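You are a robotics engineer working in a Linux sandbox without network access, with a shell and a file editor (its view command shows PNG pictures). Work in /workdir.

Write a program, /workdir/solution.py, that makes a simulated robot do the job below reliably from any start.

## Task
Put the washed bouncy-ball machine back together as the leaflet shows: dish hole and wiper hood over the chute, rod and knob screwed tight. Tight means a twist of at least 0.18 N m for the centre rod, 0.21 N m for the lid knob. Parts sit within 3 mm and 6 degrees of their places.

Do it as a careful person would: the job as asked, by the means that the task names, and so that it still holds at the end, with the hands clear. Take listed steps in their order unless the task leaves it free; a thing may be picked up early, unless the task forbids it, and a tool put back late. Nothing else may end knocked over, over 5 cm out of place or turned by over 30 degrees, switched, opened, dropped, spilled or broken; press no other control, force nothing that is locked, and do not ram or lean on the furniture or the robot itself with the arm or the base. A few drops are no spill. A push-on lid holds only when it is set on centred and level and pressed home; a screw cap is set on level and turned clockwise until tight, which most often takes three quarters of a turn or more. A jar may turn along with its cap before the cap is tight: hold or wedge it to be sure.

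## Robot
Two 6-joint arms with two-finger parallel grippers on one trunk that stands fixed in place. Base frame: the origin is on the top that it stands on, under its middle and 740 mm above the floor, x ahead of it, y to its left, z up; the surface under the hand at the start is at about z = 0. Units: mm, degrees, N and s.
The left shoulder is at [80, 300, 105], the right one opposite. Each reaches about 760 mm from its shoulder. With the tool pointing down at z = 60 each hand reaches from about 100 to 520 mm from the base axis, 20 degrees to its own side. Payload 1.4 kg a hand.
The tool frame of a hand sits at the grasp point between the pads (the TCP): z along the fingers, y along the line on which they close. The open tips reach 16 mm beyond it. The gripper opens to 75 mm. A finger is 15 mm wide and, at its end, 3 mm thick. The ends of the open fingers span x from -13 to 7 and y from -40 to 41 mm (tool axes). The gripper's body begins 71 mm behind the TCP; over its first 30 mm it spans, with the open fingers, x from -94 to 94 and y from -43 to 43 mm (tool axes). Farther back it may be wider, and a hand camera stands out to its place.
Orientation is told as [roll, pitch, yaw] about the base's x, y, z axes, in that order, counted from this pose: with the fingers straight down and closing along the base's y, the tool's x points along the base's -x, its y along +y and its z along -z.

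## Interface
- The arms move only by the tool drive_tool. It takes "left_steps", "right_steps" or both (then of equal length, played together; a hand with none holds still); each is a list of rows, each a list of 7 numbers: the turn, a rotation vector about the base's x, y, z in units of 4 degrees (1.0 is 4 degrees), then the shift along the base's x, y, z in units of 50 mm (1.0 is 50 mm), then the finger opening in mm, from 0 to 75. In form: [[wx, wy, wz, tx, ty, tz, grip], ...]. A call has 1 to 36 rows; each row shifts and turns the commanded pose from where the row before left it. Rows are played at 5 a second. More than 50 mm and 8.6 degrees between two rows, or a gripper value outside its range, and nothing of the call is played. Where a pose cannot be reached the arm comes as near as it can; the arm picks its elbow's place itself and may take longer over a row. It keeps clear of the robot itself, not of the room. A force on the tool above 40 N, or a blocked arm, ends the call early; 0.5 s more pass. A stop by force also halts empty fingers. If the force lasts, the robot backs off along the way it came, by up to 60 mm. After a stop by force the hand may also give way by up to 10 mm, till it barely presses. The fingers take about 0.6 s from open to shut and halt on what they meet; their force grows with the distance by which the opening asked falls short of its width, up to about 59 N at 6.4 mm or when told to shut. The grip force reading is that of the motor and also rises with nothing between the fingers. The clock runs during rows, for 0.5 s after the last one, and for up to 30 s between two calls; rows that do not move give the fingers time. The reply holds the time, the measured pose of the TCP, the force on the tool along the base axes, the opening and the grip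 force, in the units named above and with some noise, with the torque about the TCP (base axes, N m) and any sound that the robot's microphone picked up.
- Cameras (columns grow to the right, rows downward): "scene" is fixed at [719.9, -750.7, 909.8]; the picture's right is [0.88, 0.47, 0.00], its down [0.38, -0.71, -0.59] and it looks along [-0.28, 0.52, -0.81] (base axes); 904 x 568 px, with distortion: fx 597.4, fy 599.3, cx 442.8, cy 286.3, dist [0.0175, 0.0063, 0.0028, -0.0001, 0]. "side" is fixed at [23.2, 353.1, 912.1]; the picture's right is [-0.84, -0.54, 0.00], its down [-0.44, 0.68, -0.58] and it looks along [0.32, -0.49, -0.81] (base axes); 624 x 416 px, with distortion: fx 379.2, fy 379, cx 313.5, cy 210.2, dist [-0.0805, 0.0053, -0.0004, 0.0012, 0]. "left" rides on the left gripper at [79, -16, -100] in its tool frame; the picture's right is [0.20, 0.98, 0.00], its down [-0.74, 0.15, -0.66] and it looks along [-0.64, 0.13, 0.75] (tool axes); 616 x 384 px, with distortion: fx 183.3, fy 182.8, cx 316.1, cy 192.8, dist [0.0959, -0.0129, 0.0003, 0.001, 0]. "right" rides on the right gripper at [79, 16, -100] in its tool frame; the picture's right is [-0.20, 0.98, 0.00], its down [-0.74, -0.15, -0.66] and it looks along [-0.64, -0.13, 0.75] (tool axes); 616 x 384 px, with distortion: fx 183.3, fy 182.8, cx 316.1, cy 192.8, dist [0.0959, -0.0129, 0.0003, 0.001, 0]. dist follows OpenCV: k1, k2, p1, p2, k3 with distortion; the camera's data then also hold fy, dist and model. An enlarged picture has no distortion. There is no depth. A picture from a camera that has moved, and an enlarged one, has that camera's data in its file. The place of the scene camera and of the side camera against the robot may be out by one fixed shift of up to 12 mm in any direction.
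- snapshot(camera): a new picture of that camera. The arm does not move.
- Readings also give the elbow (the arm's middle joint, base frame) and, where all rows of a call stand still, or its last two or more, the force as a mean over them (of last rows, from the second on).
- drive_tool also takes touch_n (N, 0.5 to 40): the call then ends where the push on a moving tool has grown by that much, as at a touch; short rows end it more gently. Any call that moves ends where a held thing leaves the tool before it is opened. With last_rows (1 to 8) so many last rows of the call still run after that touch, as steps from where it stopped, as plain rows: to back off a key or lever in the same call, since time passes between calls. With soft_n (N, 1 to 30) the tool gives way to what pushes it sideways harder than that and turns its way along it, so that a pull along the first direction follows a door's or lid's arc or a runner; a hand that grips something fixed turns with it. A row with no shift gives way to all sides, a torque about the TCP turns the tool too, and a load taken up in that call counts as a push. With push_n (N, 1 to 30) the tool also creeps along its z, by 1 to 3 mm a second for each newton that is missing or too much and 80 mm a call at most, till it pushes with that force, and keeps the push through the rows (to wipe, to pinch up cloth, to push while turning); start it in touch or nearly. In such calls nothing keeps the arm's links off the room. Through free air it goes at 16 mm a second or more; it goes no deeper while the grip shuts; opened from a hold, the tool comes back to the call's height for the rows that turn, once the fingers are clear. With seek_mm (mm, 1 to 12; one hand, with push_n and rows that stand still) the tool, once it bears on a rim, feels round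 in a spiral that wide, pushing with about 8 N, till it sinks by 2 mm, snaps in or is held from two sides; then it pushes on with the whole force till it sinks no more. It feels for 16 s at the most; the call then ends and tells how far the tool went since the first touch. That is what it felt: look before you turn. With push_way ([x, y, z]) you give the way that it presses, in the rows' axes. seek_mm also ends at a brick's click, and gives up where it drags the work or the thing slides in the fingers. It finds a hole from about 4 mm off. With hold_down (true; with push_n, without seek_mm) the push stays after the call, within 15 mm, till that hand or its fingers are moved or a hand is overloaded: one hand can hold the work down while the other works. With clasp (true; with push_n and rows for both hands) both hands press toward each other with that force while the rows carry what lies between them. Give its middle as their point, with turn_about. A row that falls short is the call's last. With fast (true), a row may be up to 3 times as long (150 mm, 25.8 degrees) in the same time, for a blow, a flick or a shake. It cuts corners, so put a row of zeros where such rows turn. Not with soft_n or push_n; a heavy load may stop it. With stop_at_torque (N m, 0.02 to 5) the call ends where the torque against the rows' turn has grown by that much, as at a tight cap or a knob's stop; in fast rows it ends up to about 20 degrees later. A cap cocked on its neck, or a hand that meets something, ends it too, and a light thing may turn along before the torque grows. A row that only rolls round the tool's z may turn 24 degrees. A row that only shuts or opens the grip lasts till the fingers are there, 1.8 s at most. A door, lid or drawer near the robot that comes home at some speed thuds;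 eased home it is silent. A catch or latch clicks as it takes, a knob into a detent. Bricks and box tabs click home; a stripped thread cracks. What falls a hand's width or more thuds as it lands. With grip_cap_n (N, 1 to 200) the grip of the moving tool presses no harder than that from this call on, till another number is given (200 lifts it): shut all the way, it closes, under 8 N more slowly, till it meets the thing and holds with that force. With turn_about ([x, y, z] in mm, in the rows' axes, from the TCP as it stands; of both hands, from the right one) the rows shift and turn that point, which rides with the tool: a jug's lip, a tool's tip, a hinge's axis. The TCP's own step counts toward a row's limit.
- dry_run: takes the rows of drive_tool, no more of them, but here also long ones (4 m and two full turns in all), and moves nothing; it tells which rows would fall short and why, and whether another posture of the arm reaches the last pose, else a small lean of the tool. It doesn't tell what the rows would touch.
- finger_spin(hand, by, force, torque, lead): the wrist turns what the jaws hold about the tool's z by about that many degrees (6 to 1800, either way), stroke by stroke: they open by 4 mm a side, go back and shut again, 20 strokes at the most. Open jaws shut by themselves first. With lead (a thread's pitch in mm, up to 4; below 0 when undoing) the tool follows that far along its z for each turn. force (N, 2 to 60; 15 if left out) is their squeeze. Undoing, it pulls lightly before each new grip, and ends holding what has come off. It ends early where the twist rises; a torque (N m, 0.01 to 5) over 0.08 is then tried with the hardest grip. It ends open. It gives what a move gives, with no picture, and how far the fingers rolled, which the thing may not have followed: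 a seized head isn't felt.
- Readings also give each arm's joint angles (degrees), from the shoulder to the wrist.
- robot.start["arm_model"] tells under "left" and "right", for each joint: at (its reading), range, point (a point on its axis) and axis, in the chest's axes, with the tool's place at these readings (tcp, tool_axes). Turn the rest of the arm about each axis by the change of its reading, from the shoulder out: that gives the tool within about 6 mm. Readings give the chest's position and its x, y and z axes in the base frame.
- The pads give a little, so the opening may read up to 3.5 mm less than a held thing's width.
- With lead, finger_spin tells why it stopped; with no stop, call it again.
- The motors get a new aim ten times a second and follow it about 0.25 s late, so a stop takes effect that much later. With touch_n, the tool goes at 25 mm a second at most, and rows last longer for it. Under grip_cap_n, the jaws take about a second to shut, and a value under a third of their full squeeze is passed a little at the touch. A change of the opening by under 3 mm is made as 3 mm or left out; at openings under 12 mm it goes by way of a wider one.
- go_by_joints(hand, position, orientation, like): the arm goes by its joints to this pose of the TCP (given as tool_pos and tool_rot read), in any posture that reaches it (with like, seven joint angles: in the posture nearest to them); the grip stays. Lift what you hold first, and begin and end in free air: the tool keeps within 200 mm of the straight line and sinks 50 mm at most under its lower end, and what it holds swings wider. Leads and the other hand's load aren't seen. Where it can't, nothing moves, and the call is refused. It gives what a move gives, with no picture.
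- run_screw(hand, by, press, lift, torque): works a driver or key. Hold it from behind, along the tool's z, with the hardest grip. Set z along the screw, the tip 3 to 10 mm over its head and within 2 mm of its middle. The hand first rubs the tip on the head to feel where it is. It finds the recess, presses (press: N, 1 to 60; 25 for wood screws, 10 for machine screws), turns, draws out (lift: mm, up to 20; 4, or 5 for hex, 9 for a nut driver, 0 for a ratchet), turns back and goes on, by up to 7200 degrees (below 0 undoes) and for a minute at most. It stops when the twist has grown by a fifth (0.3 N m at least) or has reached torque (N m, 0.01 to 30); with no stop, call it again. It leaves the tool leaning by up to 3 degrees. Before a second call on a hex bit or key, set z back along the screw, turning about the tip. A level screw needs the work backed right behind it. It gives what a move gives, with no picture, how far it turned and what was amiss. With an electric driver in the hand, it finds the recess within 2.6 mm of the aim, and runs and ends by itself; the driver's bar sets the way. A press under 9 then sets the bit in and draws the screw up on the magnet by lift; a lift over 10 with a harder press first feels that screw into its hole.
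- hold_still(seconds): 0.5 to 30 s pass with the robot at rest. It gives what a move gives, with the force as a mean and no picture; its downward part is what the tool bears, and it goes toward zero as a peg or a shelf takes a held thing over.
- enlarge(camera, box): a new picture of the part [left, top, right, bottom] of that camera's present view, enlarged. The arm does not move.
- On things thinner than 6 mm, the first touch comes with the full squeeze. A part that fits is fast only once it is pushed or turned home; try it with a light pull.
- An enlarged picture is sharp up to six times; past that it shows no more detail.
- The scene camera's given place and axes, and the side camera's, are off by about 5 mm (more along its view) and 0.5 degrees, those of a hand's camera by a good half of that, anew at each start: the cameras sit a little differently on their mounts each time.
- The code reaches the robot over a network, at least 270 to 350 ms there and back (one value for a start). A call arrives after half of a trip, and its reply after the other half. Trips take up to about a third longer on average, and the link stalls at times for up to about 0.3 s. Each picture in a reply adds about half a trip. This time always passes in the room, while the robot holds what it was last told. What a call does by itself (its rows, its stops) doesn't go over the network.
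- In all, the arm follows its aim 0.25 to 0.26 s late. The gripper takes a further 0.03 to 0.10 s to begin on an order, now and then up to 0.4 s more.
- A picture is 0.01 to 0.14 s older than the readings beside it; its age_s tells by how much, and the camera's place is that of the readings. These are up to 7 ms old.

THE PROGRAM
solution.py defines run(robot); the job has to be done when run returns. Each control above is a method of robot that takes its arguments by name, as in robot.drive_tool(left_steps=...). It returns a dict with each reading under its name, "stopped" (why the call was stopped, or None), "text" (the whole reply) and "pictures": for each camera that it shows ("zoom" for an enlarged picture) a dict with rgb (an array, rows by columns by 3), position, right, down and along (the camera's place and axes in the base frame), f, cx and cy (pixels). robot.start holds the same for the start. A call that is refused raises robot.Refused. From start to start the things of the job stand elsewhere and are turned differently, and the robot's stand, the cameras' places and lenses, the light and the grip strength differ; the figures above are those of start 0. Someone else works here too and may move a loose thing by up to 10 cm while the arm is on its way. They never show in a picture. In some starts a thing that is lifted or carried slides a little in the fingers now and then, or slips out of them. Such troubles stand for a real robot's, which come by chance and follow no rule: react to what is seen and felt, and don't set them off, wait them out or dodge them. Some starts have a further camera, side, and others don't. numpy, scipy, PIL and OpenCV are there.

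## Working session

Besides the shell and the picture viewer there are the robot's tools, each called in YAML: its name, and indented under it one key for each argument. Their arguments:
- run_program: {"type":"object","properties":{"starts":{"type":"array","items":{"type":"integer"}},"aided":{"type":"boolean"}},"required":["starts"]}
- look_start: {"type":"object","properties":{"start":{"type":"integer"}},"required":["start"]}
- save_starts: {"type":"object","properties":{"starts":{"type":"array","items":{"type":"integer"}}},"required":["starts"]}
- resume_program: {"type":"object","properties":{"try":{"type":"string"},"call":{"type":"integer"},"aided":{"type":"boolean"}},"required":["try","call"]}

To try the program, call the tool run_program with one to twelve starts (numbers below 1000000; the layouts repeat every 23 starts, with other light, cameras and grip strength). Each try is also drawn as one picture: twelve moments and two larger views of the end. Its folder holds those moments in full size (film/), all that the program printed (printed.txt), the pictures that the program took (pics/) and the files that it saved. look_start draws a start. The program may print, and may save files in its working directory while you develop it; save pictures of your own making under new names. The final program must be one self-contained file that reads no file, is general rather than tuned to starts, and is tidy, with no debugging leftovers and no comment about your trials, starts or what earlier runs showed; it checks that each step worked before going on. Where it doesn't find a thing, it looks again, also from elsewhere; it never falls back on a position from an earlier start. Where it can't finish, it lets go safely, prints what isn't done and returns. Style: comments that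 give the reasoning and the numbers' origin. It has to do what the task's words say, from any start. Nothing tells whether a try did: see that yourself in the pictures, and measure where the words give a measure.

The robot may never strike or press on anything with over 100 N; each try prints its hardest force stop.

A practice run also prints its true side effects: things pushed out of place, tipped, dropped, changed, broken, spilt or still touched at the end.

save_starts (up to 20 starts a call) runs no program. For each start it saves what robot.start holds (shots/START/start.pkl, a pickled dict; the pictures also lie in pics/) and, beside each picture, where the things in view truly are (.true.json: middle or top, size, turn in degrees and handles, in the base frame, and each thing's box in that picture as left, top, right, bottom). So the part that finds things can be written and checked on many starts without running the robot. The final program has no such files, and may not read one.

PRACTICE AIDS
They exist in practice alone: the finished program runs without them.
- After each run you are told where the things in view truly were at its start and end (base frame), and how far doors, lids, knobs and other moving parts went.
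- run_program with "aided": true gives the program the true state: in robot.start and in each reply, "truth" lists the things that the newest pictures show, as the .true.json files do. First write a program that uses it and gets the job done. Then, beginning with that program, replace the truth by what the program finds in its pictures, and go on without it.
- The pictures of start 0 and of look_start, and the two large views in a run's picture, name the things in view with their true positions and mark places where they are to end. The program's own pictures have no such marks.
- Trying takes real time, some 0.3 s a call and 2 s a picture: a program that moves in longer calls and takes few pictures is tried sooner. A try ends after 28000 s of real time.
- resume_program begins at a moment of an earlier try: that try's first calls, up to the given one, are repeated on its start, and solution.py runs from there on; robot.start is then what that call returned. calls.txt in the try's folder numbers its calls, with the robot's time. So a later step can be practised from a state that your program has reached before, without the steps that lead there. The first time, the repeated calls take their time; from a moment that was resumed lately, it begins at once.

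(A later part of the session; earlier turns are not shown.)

```bash
cd /workdir; cat src/h_plan.py src/i_rig.py src/k_job.py
```

```text
# ---------------------------------------------------------------- grasps

class Grasp:
    """The tool's pose in a part's frame, closing on a level line and leaning about that line."""

    def __init__(self, x, y, low, bearing, width, cost, lean):
        R = turn(UP * (bearing - 90)) @ turn([0, -lean, 0]) @ TOOL_DOWN
        tip = min(R[2] @ (7, 0, 16), R[2] @ (-3, 0, 16))
        self.T = pose(R, (x - 9 * R[0, 2], y - 9 * R[1, 2], low - tip))
        self.low, self.width, self.lean, self.cost = low, width, lean, cost + abs(lean - 5) / 30
        self.wide, self.loose = min(75.0, width + 18), max(13.0, width + 7)


class Part:
    """seat: its place in the foot's frame. fold: in how many ways round it fits.

    stations: heights above the seat at which it is lined up on the way down, each a little above
    a narrow place; below guided it touches the machine. sites: where the fingers may close, as
    (x, y, height of the fingertips, bearing of the closing line, width, cost).
    """

    def __init__(self, name, seat, fold, stations, guided, sites):
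        self.name, self.shape, self.seat, self.fold = name, SHAPES[name], flat(*seat), fold
        self.stations, self.guided, self.sites = stations, guided, sites
        self.turns = np.array([flat(0, 0, 0, 360 * k / fold) for k in range(fold)])

    def grasps(self):
        """Those that the open hand can reach from above without touching the part."""
        flips = (0,) if self.fold % 2 == 0 and all(s[:2] == (0, 0) for s in self.sites) else (0, 180)
        grasps = [Grasp(x, y, low, bearing + flip, width, cost, lean) for x, y, low, bearing, width, cost in self.sites
                  for flip in flips for lean in (-30, -20, -10, 0, 10, 20, 30, 40, 50, 60)]
        way = lambda g: np.array([raised(g.T, h) for h in (0, 8, 20, 40)])
        return [g for g in grasps if min(gap_to(self.shape, np.eye(4), carried(way(g), hand_balls(side, g.loose + 2))).min()
                                         for side in SIDES) > 0.5]


def round_sites(radius, low, width, count, cost=0.0):
    angles = np.arange(count) * (360 if radius else 180) / count
    return [(radius * np.cos(np.radians(a)), radius * np.sin(np.radians(a)), low, a, width, cost) for a in angles]


ROUND = 24  # a round part is tried every 15 degrees
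PARTS = {part.name: part for part in (
    Part("cup", (0, 29, 12), 2, (30, 12), 7, [(0, 0, 17, 0, 56, 0), (0, 0, 24, 0, 56, 0.3), (0, 6, 24, 0, 56, 0.6)]),
    Part("chute", (0, -44.6, 12), 1, (30, 10), 5, [(0, 5, 12, 0, 38, 0), (0, 0, 21, 0, 38, 0.3), (0, -10, 17, 0, 38, 0.6)]),
    Part("body", (0, 0, 12), 1, (168, 39), 33,
         both(lambda s: (54.3 * s, 0, 76, 0, 3.4, 0)) + [(0, 54.3, 76, 90, 3.4, 0)]),
    Part("mechanism", (0, -55.5, 56), 1, (80, 61), 56, [(0, 1.45, 45.5, 90, 12.1, 0.5), (0, 1.45, 39, 90, 12.1, 0)]),
    Part("dish", (0, 0, 105), 1, (85, 64, 12), 59, round_sites(57, 13, 9.1, 16)),
    Part("wheel", (0, 0, 116), 1, (72, 53, 16), 48, round_sites(0, 14, 28, 12)),
    Part("wiper", (0, 0, 130), 1, (50, 28, 15), 23, [(0, 0, 11, 0, 26, 0), (0, 0, 15.5, 90, 26, 1.5)]),
    Part("rod", (0, 0, 153), ROUND, (40, 16), 11, [(0, 0, 85, 0, 8, 0), (0, 0, 65, 0, 8, 0.5)]),
    Part("globe", (0, 0, 128.4), ROUND, (155, 21), 15, [(55.4, 0, 82, 0, 2.6, 0)]),
    Part("lid", (0, 0, 223), ROUND, (65, 51, 10), 45, [(0, 0, 20.5, 0, 36, 0)]),
    Part("knob", (0, 0, 255), ROUND, (40, 18), 13, [(0, 0, 7, 0, 31.4, 0)]),
)}


class Stand:
    """A part standing at T: what each grasp costs there, with the hand going straight up by lift."""

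    def __init__(self, part, T, lift, linkages, space, opening):
        self.part, self.T, self.space, self.opening, self.checked = part, T, space, opening, {}
        tools = T @ part.turns @ np.array([g.T for g in part.grasps])[:, None]
        heights = np.array([pose(p=UP * h) for h in np.linspace(0, 1, 4) * lift])
        self.q, self.bound = {}, {}
        for side in SIDES:
            self.q[side], room = linkages[side].joints(heights @ tools[:, :, None])
            room = room.min(-1)
            self.bound[side] = np.where(room > 4, np.maximum(0, 14 - room) / 4, np.inf)

    def least(self, side):
        return self.bound[side].min(1)

    def best(self, side, g):
        """(cost, way round) of a grasp, once the room it needs has been checked."""
        if (side, g) not in self.checked:
            best, space = (np.inf, 0), self.space(side, getattr(self.part.grasps[g], self.opening))
            for k in np.argsort(self.bound[side][g]):
                if self.bound[side][g, k] >= best[0] - 0.2:
                    break
                gap = space.gap(self.q[side][g, k], 12).min()
                if gap > 2:
                    best = min(best, (self.bound[side][g, k] + max(0, 8 - gap) / 4, k))
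            self.checked[side, g] = best
        return self.checked[side, g]


class Leg:
    """One carry: the arm, the grasp, and how the part is turned for it at either end."""

    def __init__(self, cost, side, grasp, take, put, goal):
        self.cost, self.side, self.grasp, self.take, self.put, self.goal = cost, side, grasp, take, put, goal


def best_leg(start, end, limit=np.inf):
    part, best = start.part, None
    own = np.array([g.cost for g in part.grasps])
    for bound, side, g in sorted((c, side, g) for side in SIDES
                                 for g, c in enumerate(own + start.least(side) + end.least(side))):
        if bound >= limit:
            break
        take = start.best(side, g)
        put = end.best(side, g) if np.isfinite(take[0]) else take
        if own[g] + take[0] + put[0] < limit:
            limit = own[g] + take[0] + put[0]
            best = Leg(limit, side, part.grasps[g], part.turns[take[1]], part.turns[put[1]], end.T)
    return best


# ---------------------------------------------------------------- the robot

class Trouble(Exception):
    """A step did not work out."""


def ease(count):
    return (1 - np.cos(np.pi * np.arange(1, count + 1) / count)) / 2


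class Rig:
    """The arms and cameras. All poses that go in and out are true ones, not readings."""

    def __init__(self, robot):
        self.robot, self.belief = robot, Belief()
        self.lenses, self.mounts, self.load = robot.start["pictures"], {}, None
        self.aim = {side: tool_of(side, robot.start) for side in SIDES}
        self.lag = {side: np.zeros(6) for side in SIDES}
        self.grip = {side: float(np.clip(robot.start[side + "_width"], 0, 75)) for side in SIDES}
        for camera, picture in self.lenses.items():
            told = View(camera, picture).told
            # The spreads are the mounting errors that the task names.
            if camera in SIDES:
                self.mounts[camera] = inv(self.aim[camera]) @ told
                self.belief.add(camera + " eye", self.mounts[camera], spread(0.2, 0.2, 2.8, 2.8), camera)
            else:
                self.belief.add(camera + " eye", told, spread(0.5, 0.5, 8, 8))
        self.take(robot.start)

    def take(self, reply):
        self.reply = reply
        for side in SIDES:
            self.belief.read(side, solve_joints(side, tool_of(side, reply))[0])
            self.belief.shapes[side] = make_fingers(round(self.width(side)))

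    def width(self, side):
        return self.reply[side + "_width"]

    def reading(self, side):
        return chain(side, self.belief.q[side])[6]

    def frames(self, side):
        return self.belief.linkage(side).frames(self.belief.q[side])

    def play(self, side, aims, **options):
        """Sends the command through these poses, one a row. Returns why it was stopped, or None."""
        for first in range(0, len(aims), 36):
            way = [self.aim[side]] + aims[first:first + 36]
            steps = [twist_to(a, b) / [4, 4, 4, 50, 50, 50] for a, b in zip(way, way[1:])]
            self.take(self.robot.drive_tool(**{side + "_steps": [[*map(float, d), self.grip[side]] for d in steps]}, **options))
            self.aim[side] = way[-1]
            if self.reply["stopped"]:
                # After a stop the command lies on its way, as far along as the tool got.
                fine = [twisted(a, twist_to(a, b) * t) for a, b in zip(way, way[1:]) for t in np.linspace(0, 1, 9)]
                self.aim[side] = min(fine, key=lambda T: norm(twist_to(T, self.reading(side)) * [3, 3, 3, 1, 1, 1]))
                return self.reply["stopped"]
        return None

    def aim_for(self, side, T):
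        return twisted(self.belief.linkage(side).as_read(T), self.lag[side])

    def note_lag(self, side):
        """At rest in free air: the soft joints hang a little off the command, so aim off by as much."""
        seen = twist_to(self.reading(side), self.aim[side])
        self.lag[side] += (seen - self.lag[side]) * (0.9 if norm((seen - self.lag[side])[3:]) > 2 else 0.5)

    def glide(self, side, *goals, pace=8.0, free=True, **options):
        """Straight lines through these poses, at about pace mm a row. Easing in beats the joints' friction."""
        aims = [self.aim[side]]
        for T in goals:
            start = aims[-1]
            d = twist_to(start, self.aim_for(side, T))
            aims += [twisted(start, d * t) for t in ease(int(max(norm(d[3:]) / pace, norm(d[:3]) / 4)) + 3)]
        stopped = self.play(side, aims[1:] + aims[-1:], **options)
        if free and not stopped:
            self.note_lag(side)
        return stopped

    def follow(self, side, corners):
        """Goes through these joint angles, halting at each so that the lagging arm cuts no corner."""
        aims, pace = [], 0.7 if self.load else 1.0
        for a, b in zip(corners, corners[1:]):
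            fine = chain(side, np.linspace(a, b, 20))[6]
            rates = np.array([twist_to(A, B) for A, B in zip(fine, fine[1:])]) * 19
            rows = max(np.linalg.norm(rates[:, 3:], axis=1).max() / 28, np.linalg.norm(rates[:, :3], axis=1).max() / 4.8)
            aims += [twisted(T, self.lag[side]) for T in chain(side, a + np.outer(ease(int(rows / pace) + 3), b - a))[6]]
            aims.append(aims[-1])
        stopped = self.play(side, aims)
        if not stopped:
            self.note_lag(side)
        return stopped

    def set_grip(self, side, opening):
        self.grip[side] = float(opening)
        self.play(side, [self.aim[side]] * 3)

    def photo(self, camera, X=None):
        """An enlarged picture that holds the points X, or the whole view."""
        lens, belief = self.lenses[camera], self.belief
        size = np.array(lens["rgb"].shape[1::-1], float)
        low, high = np.zeros(2), size
        if X is not None:
            x = apply(inv(belief.pose(camera + " eye")), X)
            x = np.clip(x[:, :2] / np.maximum(x[:, 2:], 10), -1.5, 1.5)
            k1, k2 = lens.get("dist", (0, 0))[:2]
            r2 = (x * x).sum(1, keepdims=True)
            uv = np.clip(x * (1 + k1 * r2 + k2 * r2 ** 2) * lens["f"] + [lens["cx"], lens["cy"]], 0, size)
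            half = np.clip(((uv.max(0) - uv.min(0) + 8) / size).max(), 1 / 6, 1) * size / 2
            middle = np.clip((uv.max(0) + uv.min(0)) / 2, half, size - half)
            low, high = middle - half, middle + half
        reply = self.robot.enlarge(camera=camera, box=[int(round(v)) for v in (*low, *high)])
        view = View(camera + " eye", reply["pictures"]["zoom"])
        if camera in SIDES:
            belief.read(camera, solve_joints(camera, view.told @ inv(self.mounts[camera]))[0])
        view.T = belief.pose(view.camera)
        for side in SIDES:
            if side != camera:
                frames = self.frames(side)
                view.arms = np.vstack([view.arms, carried(frames[6], hand_balls(side, 75)[2 * len(FINGER):]),
                                       *(carried(frames[k], balls) for k, balls in LINK_BALLS.items())])
        return view


# ---------------------------------------------------------------- the job

ON_TABLE = spread(0.05, 1000, 1000, 0.1)
SEEN = {"globe": 0.28, "rod": 0.35, "chute": 0.35, "mechanism": 0.35}  # clear and shiny parts show fewer edges


class Job(Rig):
    def __init__(self, robot):
        super().__init__(robot)
        self.machine = ["foot"]

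    # ---- looking

    def around(self, names, margin):
        X = np.vstack([apply(self.belief.pose(n), self.belief.shapes[n].corners) for n in names])
        return np.vstack([X + d for d in np.vstack([np.eye(3), -np.eye(3)]) * margin])

    def see(self, views, names):
        """Fits things to pictures. Those that the pictures don't bear out are left as they were.

        Returns each thing's share of edges found, or None where it is out of sight.
        """
        for name in set(names) - set(SIDES):
            self.belief.blur(name, spread(0.03, 0.08, 0.08, 0.03))
        shares, names = {}, list(names)
        while names:
            trial, sights = self.belief.fitted(views, names)
            for name in names:
                mine = [s for s in sights if s.thing == name]
                count = sum(len(s.pts) for s in mine)
                shares[name] = sum(s.match * len(s.pts) for s in mine) / count if count > 25 else None
            wrong = [n for n in names if shares[n] is not None and shares[n] < SEEN.get(n, 0.4)]
            if not wrong:
                self.belief = trial
                break
            names = [n for n in names if n not in wrong]
        return shares

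    def look(self, camera, names, X=None):
        doubt = max(np.sqrt(np.trace(self.belief.cov(n, camera + " eye")[3:, 3:])) for n in names)
        return self.see([self.photo(camera, self.around(names, 3 + 2 * doubt) if X is None else X)], names)

    # ---- moving about

    def space(self, side, opening, without=(), other=True):
        belief = self.belief
        things = {n: (shape, belief.pose(n), 0 if n in self.machine else 4 if n in SHAPES else 10)
                  for n, shape in belief.shapes.items() if n not in (*SIDES, *without) and belief.parent[n] not in SIDES}
        load = self.load and other and belief.parent[self.load] == side and (SHAPES[self.load], belief.value[self.load])
        mate = SIDES[side == "left"]
        return Space(belief.linkage(side), things, opening, arm_balls(mate, self.frames(mate)) if other else None, load or None)

    def travel(self, side, q):
        for _ in range(2):
            corners = self.space(side, max(self.width(side), self.grip[side])).route(self.belief.q[side], q)
            if corners is None:
                raise Trouble("no free way for the %s arm" % side)
            if not self.follow(side, corners):
                return
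        raise Trouble("the %s arm was stopped on its way" % side)

    def travel_to(self, side, T):
        q, room = self.belief.linkage(side).joints(T)
        if room < 1:
            raise Trouble("out of the %s arm's reach" % side)
        self.travel(side, q)

    def park(self, side):
        """Folds an arm up, high over its own side of the table."""
        q = np.array([50.0 if side == "left" else -50.0, -45, 85, 80, 0, 0])
        if np.abs(self.belief.q[side] - q).max() > 3:
            self.travel(side, q)

    # ---- planning

    def stand(self, part, T, lift, opening):
        space = functools.lru_cache(None)(lambda side, width: self.space(side, width, [part.name], other=False))
        return Stand(part, T, lift, {side: self.belief.linkage(side) for side in SIDES}, space, opening)

    def plan(self, part):
        """The next carry: to the seat, or first to a spot on the table from where that is easier."""
        here = self.stand(part, self.belief.pose(part.name), 60, "wide")
        seat = self.stand(part, self.belief.pose("foot") @ part.seat, part.stations[0], "loose")
        direct = best_leg(here, seat)
        # Setting the part down on the way counts as much as a few awkward grasps.
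        best, limit = direct, direct.cost - 4 if direct else np.inf
        own = np.array([g.cost for g in part.grasps])
        if limit < 0:
            return direct
        ends = [{side: own + [end.best(side, g)[0] for g in range(len(own))] for side in SIDES} for end in (here, seat)]
        ways = []
        for x, y, cost in self.free_spots(part):
            for yaw in range(0, 360 // part.fold, 30):
                spot = self.stand(part, flat(x, y, 0, yaw), 60, "wide")
                ways.append((cost + sum(min((end[side] + spot.least(side)).min() for side in SIDES) for end in ends),
                             cost, spot))
        for bound, cost, spot in sorted(ways, key=lambda way: way[0])[:60]:
            if bound >= limit - 0.3:
                break
            first = best_leg(here, spot, limit - cost)
            second = first and best_leg(spot, seat, limit - cost - first.cost)
            if second:
                best, limit = first, cost + first.cost + second.cost
        return best

    def free_spots(self, part):
        """(x, y, cost) of places to set a part down: between where things stood, so surely on the table."""
        X = np.stack(np.meshgrid(np.arange(120, 560, 15), np.arange(-450, 451, 15), [10.0]), -1).reshape(-1, 3)
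        X = X[self.table.distance(X) < 0]
        room = np.full(len(X), 150.0)
        for shape, T, pad in self.space("left", 75, [part.name], other=False).things.values():
            room = np.minimum(room, Hull(apply(T, shape.corners) * [1, 1, 100] - 100 * UP).distance(X) - pad)
        room -= np.linalg.norm(part.shape.corners[:, :2], axis=1).max()
        spots = []
        for i in np.argsort(-room):
            if room[i] > 8 and all(norm(X[i, :2] - spot[:2]) > 55 for spot in spots):
                spots.append((*X[i, :2], max(0, 30 - room[i]) / 15))
        return spots

    # ---- picking up

    def line_up(self, side, goal, names, within, X=None, free=True):
        """Looks and corrects till the tool is at goal(). Returns what the last look found."""
        for attempt in range(4):
            shares = self.look(side, names, X and X())
            miss = twist_to(self.belief.pose(side), goal())
            if (norm(miss[3:5]) < within and abs(miss[5]) < 2 and norm(miss[:3]) < within) or attempt == 3:
                break
            # A short step sticks in the joints' friction; a hop and a slow descent don't.
            self.glide(side, *([raised(goal(), 7)] if free else []), goal(), pace=4, free=free)
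        return shares

    def pick(self, part, leg):
        name, side, grasp = part.name, leg.side, leg.grasp
        tool = lambda h: raised(self.belief.pose(name) @ leg.take @ grasp.T, h)
        clear = min(40, part.shape.high[2] - grasp.low + 8)
        self.grip[side] = grasp.wide
        self.travel_to(side, tool(60))
        self.look(side, [name])
        self.glide(side, tool(60), tool(clear))
        self.line_up(side, lambda: tool(clear), [name], 2.0)
        self.glide(side, tool(0), pace=5)
        self.line_up(side, lambda: tool(0), [name], 1.5, free=False)
        self.set_grip(side, 0)
        if not grasp.width - 4.5 < self.width(side) < grasp.width + 2.5:
            raise Trouble("missed the " + name)
        self.load = name
        self.belief.add(name, inv(grasp.T), np.diag(np.square([1.5, 2.5, 2.5, 1.5, 0.6, 1.5])), side)
        self.glide(side, raised(self.belief.pose(side), 55))
        self.look(side, [name])

    # ---- putting in

    def insert(self, part, leg):
        name, side = part.name, leg.side
        seat = lambda h: self.belief.pose("foot") @ raised(part.seat, h) @ leg.put
        tool = lambda h: seat(h) @ inv(self.belief.value[name])
        names = [name] + self.machine
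        self.travel_to(side, tool(part.stations[0]))
        self.belief.blur(name, spread(1, 1, 0.7, 0.7))
        self.look(side, names)
        for before, h in zip(part.stations, part.stations[1:]):
            free = h > part.guided
            self.glide(side, tool(before), tool(h), pace=6, free=free)
            self.belief.blur(name, spread(0.3, 0.3, 0.2, 0.2))
            if not free:
                self.belief.blur("foot", spread(0.1, 1, 1, 0.1))
            self.line_up(side, lambda: tool(h), names, 0.8 if free else 1.5, free=free)
        self.glide(side, tool(-6), pace=3, free=False)
        self.belief.blur(name, spread(0.5, 0.5, 0.5, 0.5))
        self.belief.blur("foot", spread(0.1, 1, 1, 0.1))
        self.look(side, names)
        return twist_to(seat(0), self.belief.pose(name))

    def release(self, part, leg):
        name, side = part.name, leg.side
        self.glide(side, self.belief.pose(side), free=False)
        self.belief.attach(name, "foot")
        self.set_grip(side, leg.grasp.loose)
        self.load = None
        self.belief.blur(name, spread(1, 1, 0.7, 0.7))
        self.machine.append(name)
        self.glide(side, raised(self.belief.pose(side), min(part.stations[0], 45)), pace=6)
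        self.look(side, self.machine)

    def put_down(self, part, leg):
        name, side = part.name, leg.side
        tool = lambda h: raised(leg.goal, h) @ leg.put @ inv(self.belief.value[name])
        self.travel_to(side, tool(60))
        self.glide(side, tool(60), tool(14))
        self.glide(side, tool(-9), pace=3, free=False)
        T = self.belief.pose(name)
        self.set_grip(side, leg.grasp.wide)
        self.load = None
        self.belief.add(name, flat(*T[:2, 3], 0, yaw_of(T)), spread(0.03, 3, 5, 0.1))
        self.glide(side, raised(self.belief.pose(side), 60))
        self.look(side, [name])

    def install(self, part):
        for _ in range(3):
            leg = self.plan(part)
            if leg is None:
                raise Trouble("no grasp reaches both the %s and its seat" % part.name)
            self.park(SIDES[leg.side == "left"])
            self.pick(part, leg)
            if leg.goal[2, 3] > 5:
                self.insert(part, leg)
                self.release(part, leg)
                return
            self.put_down(part, leg)
```

```bash
cd /workdir; cat dbg.py truthinit.py mk.py prog_aided.py prog_r.py prog_fr.py plantest.py mock.py dev.py replay.py
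```

```text
# ---- debugging wrapper (never part of the final program)
import pickle, time, traceback, os
np.set_printoptions(precision=2, suppress=True, linewidth=200)
LOG = open('log.txt', 'w')
def log(*a):
    print(*a, file=LOG, flush=True)
class Spy:
    def __init__(self, robot, n=0):
        self._r, self.n, self.truth, self.start, self.t = robot, n, {}, robot.start, 0
        self.Refused = robot.Refused
        self._note(robot.start)
    def _note(self, r):
        for t in r.get('truth', []): self.truth[NAMES.get(t['name'], t['name'])] = dict(t, n=self.n)
        self.t = r.get('t', self.t)
    def __getattr__(self, k):
        f = getattr(self._r, k)
        def g(**kw):
            r = f(**kw); self.n += 1; self._note(r)
            if k != 'enlarge':
                s = 'left' if 'left_steps' in kw or kw.get('hand') == 'left' else 'right'
                log('  #%d t%.0f %s %s rows=%d %s pos' % (self.n, self.t, k, s[0], len(kw.get(s + '_steps', ())), {a: b for a, b in kw.items() if 'steps' not in a} or ''),
                    r.get(s + '_tool_pos'), 'F', r.get(s + '_force'), 'M', r.get(s + '_wrist_torque'), 'w', r.get(s + '_width'), r.get('stopped') or '', r.get('sound') or '')
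                extra = [l for l in r['text'].split('\n') if l.strip() and not l.startswith(('left_', 'right_', 'chest', 't:', 'truth')) and 'joints allow' not in l and 'every row is in' not in l]
                if extra: log('     TEXT', ' | '.join(extra)[:400])
            return r
        return g
def true_err(job, n):
    t = job.robot.truth.get(n)
    if t is None or t['n'] != job.robot.n or n not in SHAPES: return ''
    T = job.belief.pose(n); c = apply(T, SHAPES[n].middle)
    return 'err%s yaw%.1f tilt%.1f/%.1f' % (np.round(c - t['centre'], 1), wrap(yaw_of(T) - t['yaw'], 360 / PARTS[n].fold if n in PARTS else 360), tilt_of(T), t.get('tilt', 0))
def true_seat(job, n):
    t, f = job.robot.truth.get(n), job.robot.truth.get('foot')
    if t is None or f is None: return ''
    F = truth_pose(f); S = F @ PARTS[n].seat
    d = F[:3, :3].T @ (np.array(t['centre']) - apply(S, SHAPES[n].middle))
    return 'TRUE seat miss %s yaw %.1f tilt %.1f (#%d)' % (np.round(d, 1), wrap(t['yaw'] - f['yaw'], 360 / PARTS[n].fold), t.get('tilt', 0), t['n'])
SAVE = dict(pics=True, views=False)
_see = Job.see
def see(self, views, names, *a, **k):
    before = self.belief.copy(); t0 = time.process_time()
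    if SAVE['views']:
        os.makedirs('v', exist_ok=True)
        b = before.copy(); b.shapes = {n: (None if n in SHAPES else s) for n, s in b.shapes.items()}
        open('v/%04d.pkl' % self.robot.n, 'wb').write(dumb((b, [dict(vars(v), smooth=None, fields={}) for v in views], names, self.robot.truth)))
    out = _see(self, views, names, *a, **k)
    log(' see #%d %s %.1fs' % (self.robot.n, [v.camera[:-4] for v in views], time.process_time() - t0),
        '; '.join('%s %s %s' % (n, None if s is None else '%.2f' % s, true_err(self, n) if i < 2 else '') for i, (n, s) in enumerate(out.items())))
    if SAVE['pics']:
        os.makedirs('o', exist_ok=True)
        for i, v in enumerate(views):
            im = np.clip(v.rgb[..., ::-1] * 1.0, 0, 255).astype(np.uint8); raw = im.copy()
            for b, col in ((before, (0, 0, 255)), (self.belief, (0, 255, 255))):
                for n in names:
                    pts, _ = b.outline(v, n, 300)
                    for u in v.project(apply(b.pose(n), pts))[0]:
                        cv2.circle(im, (int(u[0] * 16), int(u[1] * 16)), 9, col, -1, cv2.LINE_AA, 4)
            cv2.imwrite('o/%04d_%d.jpg' % (self.robot.n, i), im, [1, 85])
    return out
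Job.see = see
def traced(name):
    f = getattr(Job, name)
    def g(self, *a, **k):
        log('>> %s #%d' % (name, self.robot.n), *[getattr(x, 'name', None) or (x if isinstance(x, str) else '') for x in a])
        r = f(self, *a, **k)
        if isinstance(r, Leg): log('   leg', r.side, 'lean', r.grasp.lean, 'low', r.grasp.low, 'cost %.1f' % r.cost, 'goal', r.goal[:3, 3])
        elif r is not None: log('<< %s' % name, r)
        if name in ('insert', 'release', 'screw'): log('  ', true_seat(self, a[0].name))
        return r
    setattr(Job, name, g)
for _n in ('plan', 'pick', 'insert', 'release', 'put_down', 'park', 'screw', 'survey', 'find', 'check'):
    if hasattr(Job, _n): traced(_n)
def save_state(job, tag):
    keep = {k: v for k, v in vars(job).items() if k != 'robot'}
    b = keep['belief'] = job.belief.copy()
    b.shapes = {n: (None if n in SHAPES else s) for n, s in b.shapes.items()}
    pickle.dump((job.robot.n, job.robot.truth, dumb(keep)), open('state_%s.pkl' % tag, 'wb'))
    log('== state %s at call %d' % (tag, job.robot.n))
class _P(pickle.Pickler):
    def reducer_override(self, o):
        if type(o).__name__ in ('Belief', 'Shape', 'Hull', 'Lathe', 'Leg', 'Grasp', 'View'): return (dict, ({'__cls': type(o).__name__, **vars(o)},))
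        return NotImplemented
def dumb(o):
    import io
    f = io.BytesIO(); _P(f).dump(o); return f.getvalue()
def undumb(o):
    if isinstance(o, dict):
        d = {k: undumb(v) for k, v in o.items()}
        if '__cls' in d:
            x = object.__new__(globals()[d.pop('__cls')]); x.__dict__.update(d); return x
        return d
    if isinstance(o, list): return [undumb(v) for v in o]
    if isinstance(o, tuple): return tuple(undumb(v) for v in o)
    return o
def load_state(robot, path):
    n, truth, keep = pickle.load(open(path, 'rb'))
    job = object.__new__(Job); job.__dict__.update(undumb(pickle.loads(keep)))
    job.belief.shapes = {n: SHAPES.get(n, s) for n, s in job.belief.shapes.items()}
    if robot is not None:
        job.robot = Spy(robot, n); job.robot.truth = {**truth, **job.robot.truth}
    return job

LAGS = []
_note_lag = Rig.note_lag
def note_lag(self, side, *a, **k):
    held = self.load if self.load and self.belief.parent[self.load] == side else None
    LAGS.append((self.robot.n, side, self.aim[side], self.reading(side), held, held and self.belief.value[held], self.reply[side + '_force'], self.reply[side + '_wrist_torque']))
    pickle.dump(LAGS, open('lags.pkl', 'wb'))
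    return _note_lag(self, side, *a, **k)
Rig.note_lag = note_lag
NAMES={'machine foot':'foot','coin cup':'cup','ball chute':'chute','machine body':'body','coin mechanism':'mechanism','hopper dish':'dish','pocket wheel':'wheel','wiper plate':'wiper','clear globe':'globe','machine lid':'lid','centre rod':'rod','lid knob':'knob'}
def truth_pose(t):
    n=NAMES.get(t['name']); return flat(*t['centre'][:2],0,t['yaw'])@flat(0,{'foot':8,'wiper':4.6}.get(n,0))
def init_truth(job,truth):
    b=job.belief
    for t in truth:
        n=NAMES.get(t['name']); T=truth_pose(t)
        if n: sh=SHAPES[n]
        elif 'leaflet' in t['name']: n='leaflet'; sh=Shape([prism('x',[(-97,0),(-5,268),(97,268),(97,0)],-212,212)])
        else: n=t['name'][:10]; sh=Shape([box(-47,47,-47,47,0,122)])
        b.add(n,T,spread(.03,1.5 if n not in('rod','globe','lid','knob') else .01,1.5,.1)); b.shapes[n]=sh
    job.table=Hull([(*c[:2],z) for n in b.shapes if n in SHAPES for c in apply(b.pose(n),b.shapes[n].corners) for z in(-50,50)])
import sys,dev
src=dev.load(*'abcdefghijklmnop')
if len(sys.argv)>1: src+=open('/workdir/truthinit.py').read()+open('/workdir/dbg.py').read()+open(sys.argv[1]).read()
compile(src,'solution.py','exec')
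open('/workdir/solution.py','w').write(src)
print(len(src.split('\n')),'lines')

def run(robot):
    spy = Spy(robot)
    SAVE['views'] = True
    job = Job(spy)
    init_truth(job, robot.start['truth'])
    try:
        for side in SIDES:
            job.look(side, [side])
        for name, part in PARTS.items():
            if name == 'rod': break
            job.install(part)
            save_state(job, name)
    except Exception:
        log(traceback.format_exc()); print('ERR', traceback.format_exc()[-200:])

def run(robot):
    job = load_state(robot, '/workdir/runs/011_start5/state_mechanism.pkl')
    SAVE['views'] = True
    try:
        job.install(PARTS['dish'])
    except Exception:
        log(traceback.format_exc()); print('ERR', traceback.format_exc()[-100:])
    log(job.reply['text'])
    log(job.robot.dry_run(left_steps=[[0,0,0,0,0,-0.3,27]])['text'])

def run(robot):
    job = Job(Spy(robot)); init_truth(job, robot.start['truth'])
    for s in SIDES:
        job.play(s, [raised(job.aim[s], 50 * t) for t in ease(5)])
    job.park('left'); job.park('right')
    rng = np.random.default_rng(0); out = []; hyst = []
    line = lambda a, b, n: list(a + np.outer(ease(n), b - a))
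    for k, (side, p, yaw, lean) in enumerate((('right', (330, -200, 250), 20, 45), ('right', (440, -20, 250), 20, 50), ('left', (300, 300, 240), 0, 35))):
        if side == 'left': job.park('right')
        T0 = pose(turn(UP * yaw) @ turn([0, -lean, 0]) @ TOOL_DOWN, p)
        job.travel_to(side, T0)
        q = solve_joints(side, T0)[0]; L = []
        def go(Q): job.play(side, list(chain(side, np.array(Q + Q[-1:]))[6]))
        for s in (1, -1, 1, -1):
            pat = s * np.array([1, 1, -1, 1, -1, 1]) * 2.0
            go(line(solve_joints(side, job.aim[side])[0], q - pat, 3) + line(q - pat, q, 5)); L.append(q - job.belief.q[side])
        d = np.abs(L[0] + L[2] - L[1] - L[3]) / 4; mid = np.mean(L, 0); hyst.append((k, d, mid, np.abs(L[0] - L[2]), np.abs(L[1] - L[3])))
        for i in range(10):
            T = twisted(T0, rng.uniform(-1, 1, 6) * [.6, .6, .6, 1.5, 1.5, 1.5]); qg = solve_joints(side, T)[0]
            go(line(solve_joints(side, job.aim[side])[0], qg + mid + d * np.clip((qg - job.belief.q[side]) / 0.15, -1, 1), 4))
            a = (job.belief.q[side] - qg, twist_to(T, job.reading(side)))
            if i % 3 == 2:
                T2 = raised(T, -8); q2 = solve_joints(side, T2)[0]
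                go(line(solve_joints(side, job.aim[side])[0], q2 + mid + d * np.clip((q2 - job.belief.q[side]) / 0.15, -1, 1), 5))
                out.append((k, 'down', job.belief.q[side] - q2, twist_to(T2, job.reading(side))))
            out.append((k, 'ff', *a))
    pickle.dump((hyst, out), open('fr.pkl', 'wb'))
import dev,pickle,json,glob,time
exec(dev.load(*'abcdefghik')); exec(open('truthinit.py').read())
np.set_printoptions(precision=2,suppress=True,linewidth=200)
class R: pass
for S in range(23):
    r=R(); r.start=pickle.load(open(f'shots/{S}/start.pkl','rb'))
    tr={}
    for f in glob.glob(f'shots/{S}/pics/*.true.json'):
        for t in json.load(open(f))['things']: tr[t['name']]=t
    j=Job(r); init_truth(j,tr.values()); line='%2d'%S; t=time.time()
    for n,p in PARTS.items():
        if n not in j.belief.at: line+=' %s:??'%n[:4]; continue
        line+=' %s:'%n[:4]
        for k in range(3):
            leg=j.plan(p)
            line+=('--' if leg is None else '%s%d/%.0f'%(leg.side[0],leg.grasp.lean,leg.cost))
            if leg is None or leg.goal[2,3]>5: break
            j.belief.value[n]=leg.goal; line+='>'
        j.belief.add(n,p.seat,spread(1,1,1,1),'foot'); j.machine.append(n)
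    print(line,round(time.time()-t,1),flush=True)
"""Crash test: python3 mock.py START  -- runs solution.py against a perfect blind robot."""
import sys,os,pickle,json,glob,numpy as np
os.makedirs('/tmp/mock',exist_ok=True); os.chdir('/tmp/mock')
G={'__name__':'solution'}; exec(compile(open('/workdir/solution.py').read(),'solution.py','exec'),G)
S=int(sys.argv[1])
class Robot:
    class Refused(Exception): pass
    def __init__(s):
        s.start=pickle.load(open(f'/workdir/shots/{S}/start.pkl','rb')); tr={}
        for f in glob.glob(f'/workdir/shots/{S}/pics/*.true.json'):
            for t in json.load(open(f))['things']: tr[t['name']]=t
        s.start['truth']=list(tr.values()); s.r={k:v for k,v in s.start.items() if k not in('pictures','truth')}; s.r.update(stopped=None,text='')
        s.T={x:G['tool_of'](x,s.r) for x in G['SIDES']}
        s.told={c:G['View'](c,p).told for c,p in s.start['pictures'].items()}
        s.m={x:G['inv'](s.T[x])@s.told[x] for x in G['SIDES']}
    def drive_tool(s,**k):
        for x in G['SIDES']:
            rows=k.get(x+'_steps')
            if not rows: continue
            assert len(rows)<=36
            for r in rows:
                d=np.array(r[:6])*[4,4,4,50,50,50]
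                assert np.linalg.norm(d[:3])<8.6 and np.linalg.norm(d[3:])<50,d
                s.T[x]=G['twisted'](s.T[x],d,s.T[x][:3,3]+k.get('turn_about',0))
            s.r[x+'_tool_pos']=list(s.T[x][:3,3].round(1)); s.r[x+'_tool_rot']=list(G['Rotation'].from_matrix(s.T[x][:3,:3]@G['TOOL_DOWN']).as_euler('xyz',degrees=True).round(1))
            s.r[x+'_width']=rows[-1][6] or G['HELD'][0]; s.r['t']+=len(rows)/5+.8
        return dict(s.r)
    def hold_still(s,**k): return dict(s.r)
    def enlarge(s,camera,box):
        p=s.start['pictures'][camera]; T=s.T[camera]@s.m[camera] if camera in s.m else s.told[camera]
        h,w=p['rgb'].shape[:2]; z=w/(box[2]-box[0]); assert box[2]>box[0] and box[3]>box[1] and box[0]>=0 and box[2]<=w and box[3]<=h,box
        return {'pictures':{'zoom':dict(rgb=np.full((h,w,3),128,np.uint8),f=p['f']*z,cx=(p['cx']-box[0])*z,cy=(p['cy']-box[1])*z,position=T[:3,3],right=T[:3,0],down=T[:3,1],along=T[:3,2])},'text':''}
G['HELD']=[0]
_pick=G['Job'].pick
def pick(self,part,leg,*a,**k):
    G['HELD'][0]=leg.grasp.width-1; return _pick(self,part,leg,*a,**k)
G['Job'].pick=pick
G['SAVE']['pics']=False
G['SEEN'].update({n:-1 for n in [*G['SHAPES'],'left','right']})
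G['run'](Robot())
import glob,pickle,json,sys,os
def load(*names):
    src=''.join(open('/workdir/src/'+f).read() for f in sorted(os.listdir('/workdir/src')) if f[0] in names and f.endswith('.py'))
    return src
def draw(view,items,scale=1,crop=None,gain=1.0):
    import cv2,numpy as np
    im=np.clip(view.rgb[...,::-1]*float(gain),0,255).astype(np.uint8)
    if scale!=1: im=cv2.resize(im,None,fx=scale,fy=scale,interpolation=cv2.INTER_CUBIC)
    for X,col in items:
        uv,_=view.project(X)
        for u in (uv+0.5)*scale-0.5:
            if abs(u).max()<5000: cv2.circle(im,(int(u[0]*16),int(u[1]*16)),10,col,-1,cv2.LINE_AA,4)
    return im
def tile(ims,cols,path,size=None):
    import cv2,numpy as np
    h=max(i.shape[0] for i in ims); w=max(i.shape[1] for i in ims)
    if size: w,h=size; ims=[cv2.resize(i,(w,h),interpolation=cv2.INTER_AREA) for i in ims]
    ims=[np.pad(i,((0,h-i.shape[0]),(0,w-i.shape[1]),(0,0))) for i in ims]
    while len(ims)%cols: ims.append(np.zeros_like(ims[0]))
    cv2.imwrite(path,np.vstack([np.hstack(ims[i:i+cols]) for i in range(0,len(ims),cols)]))
"""Offline: redo saved `see` calls.  from replay import *"""
import dev,pickle,glob,time,os,sys
exec(dev.load(*'abcdefghijklmnop')); exec(open('/workdir/truthinit.py').read())
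_s=open('/workdir/dbg.py').read(); exec(_s[_s.index('class _P('):_s.index('def load_state')])
np.set_printoptions(precision=2,suppress=True,linewidth=200)
def load_see(path):
    b,views,names,truth=undumb(pickle.load(open(path,'rb')))
    b.shapes={n:SHAPES.get(n,s) for n,s in b.shapes.items()}
    for s in SIDES:
        w=b.shapes[s].high[1]*2-60; b.shapes[s]=make_fingers(round(w))
    out=[]
    for d in views:
        v=object.__new__(View); v.__dict__.update(d); v.fields={}
        v.smooth=cv2.GaussianBlur(v.rgb.astype(np.float32)+25,(0,0),0.9); out.append(v)
    return b,out,names,truth
def overlay(v,beliefs,names):
    im=v.rgb[...,::-1].copy()
    for b,col in zip(beliefs,((0,0,255),(0,255,255),(255,255,0))):
        for n in names:
            pts,_=b.outline(v,n,300)
            for u in v.project(apply(b.pose(n),pts))[0]: cv2.circle(im,(int(u[0]*16),int(u[1]*16)),9,col,-1,cv2.LINE_AA,4)
    return im
```

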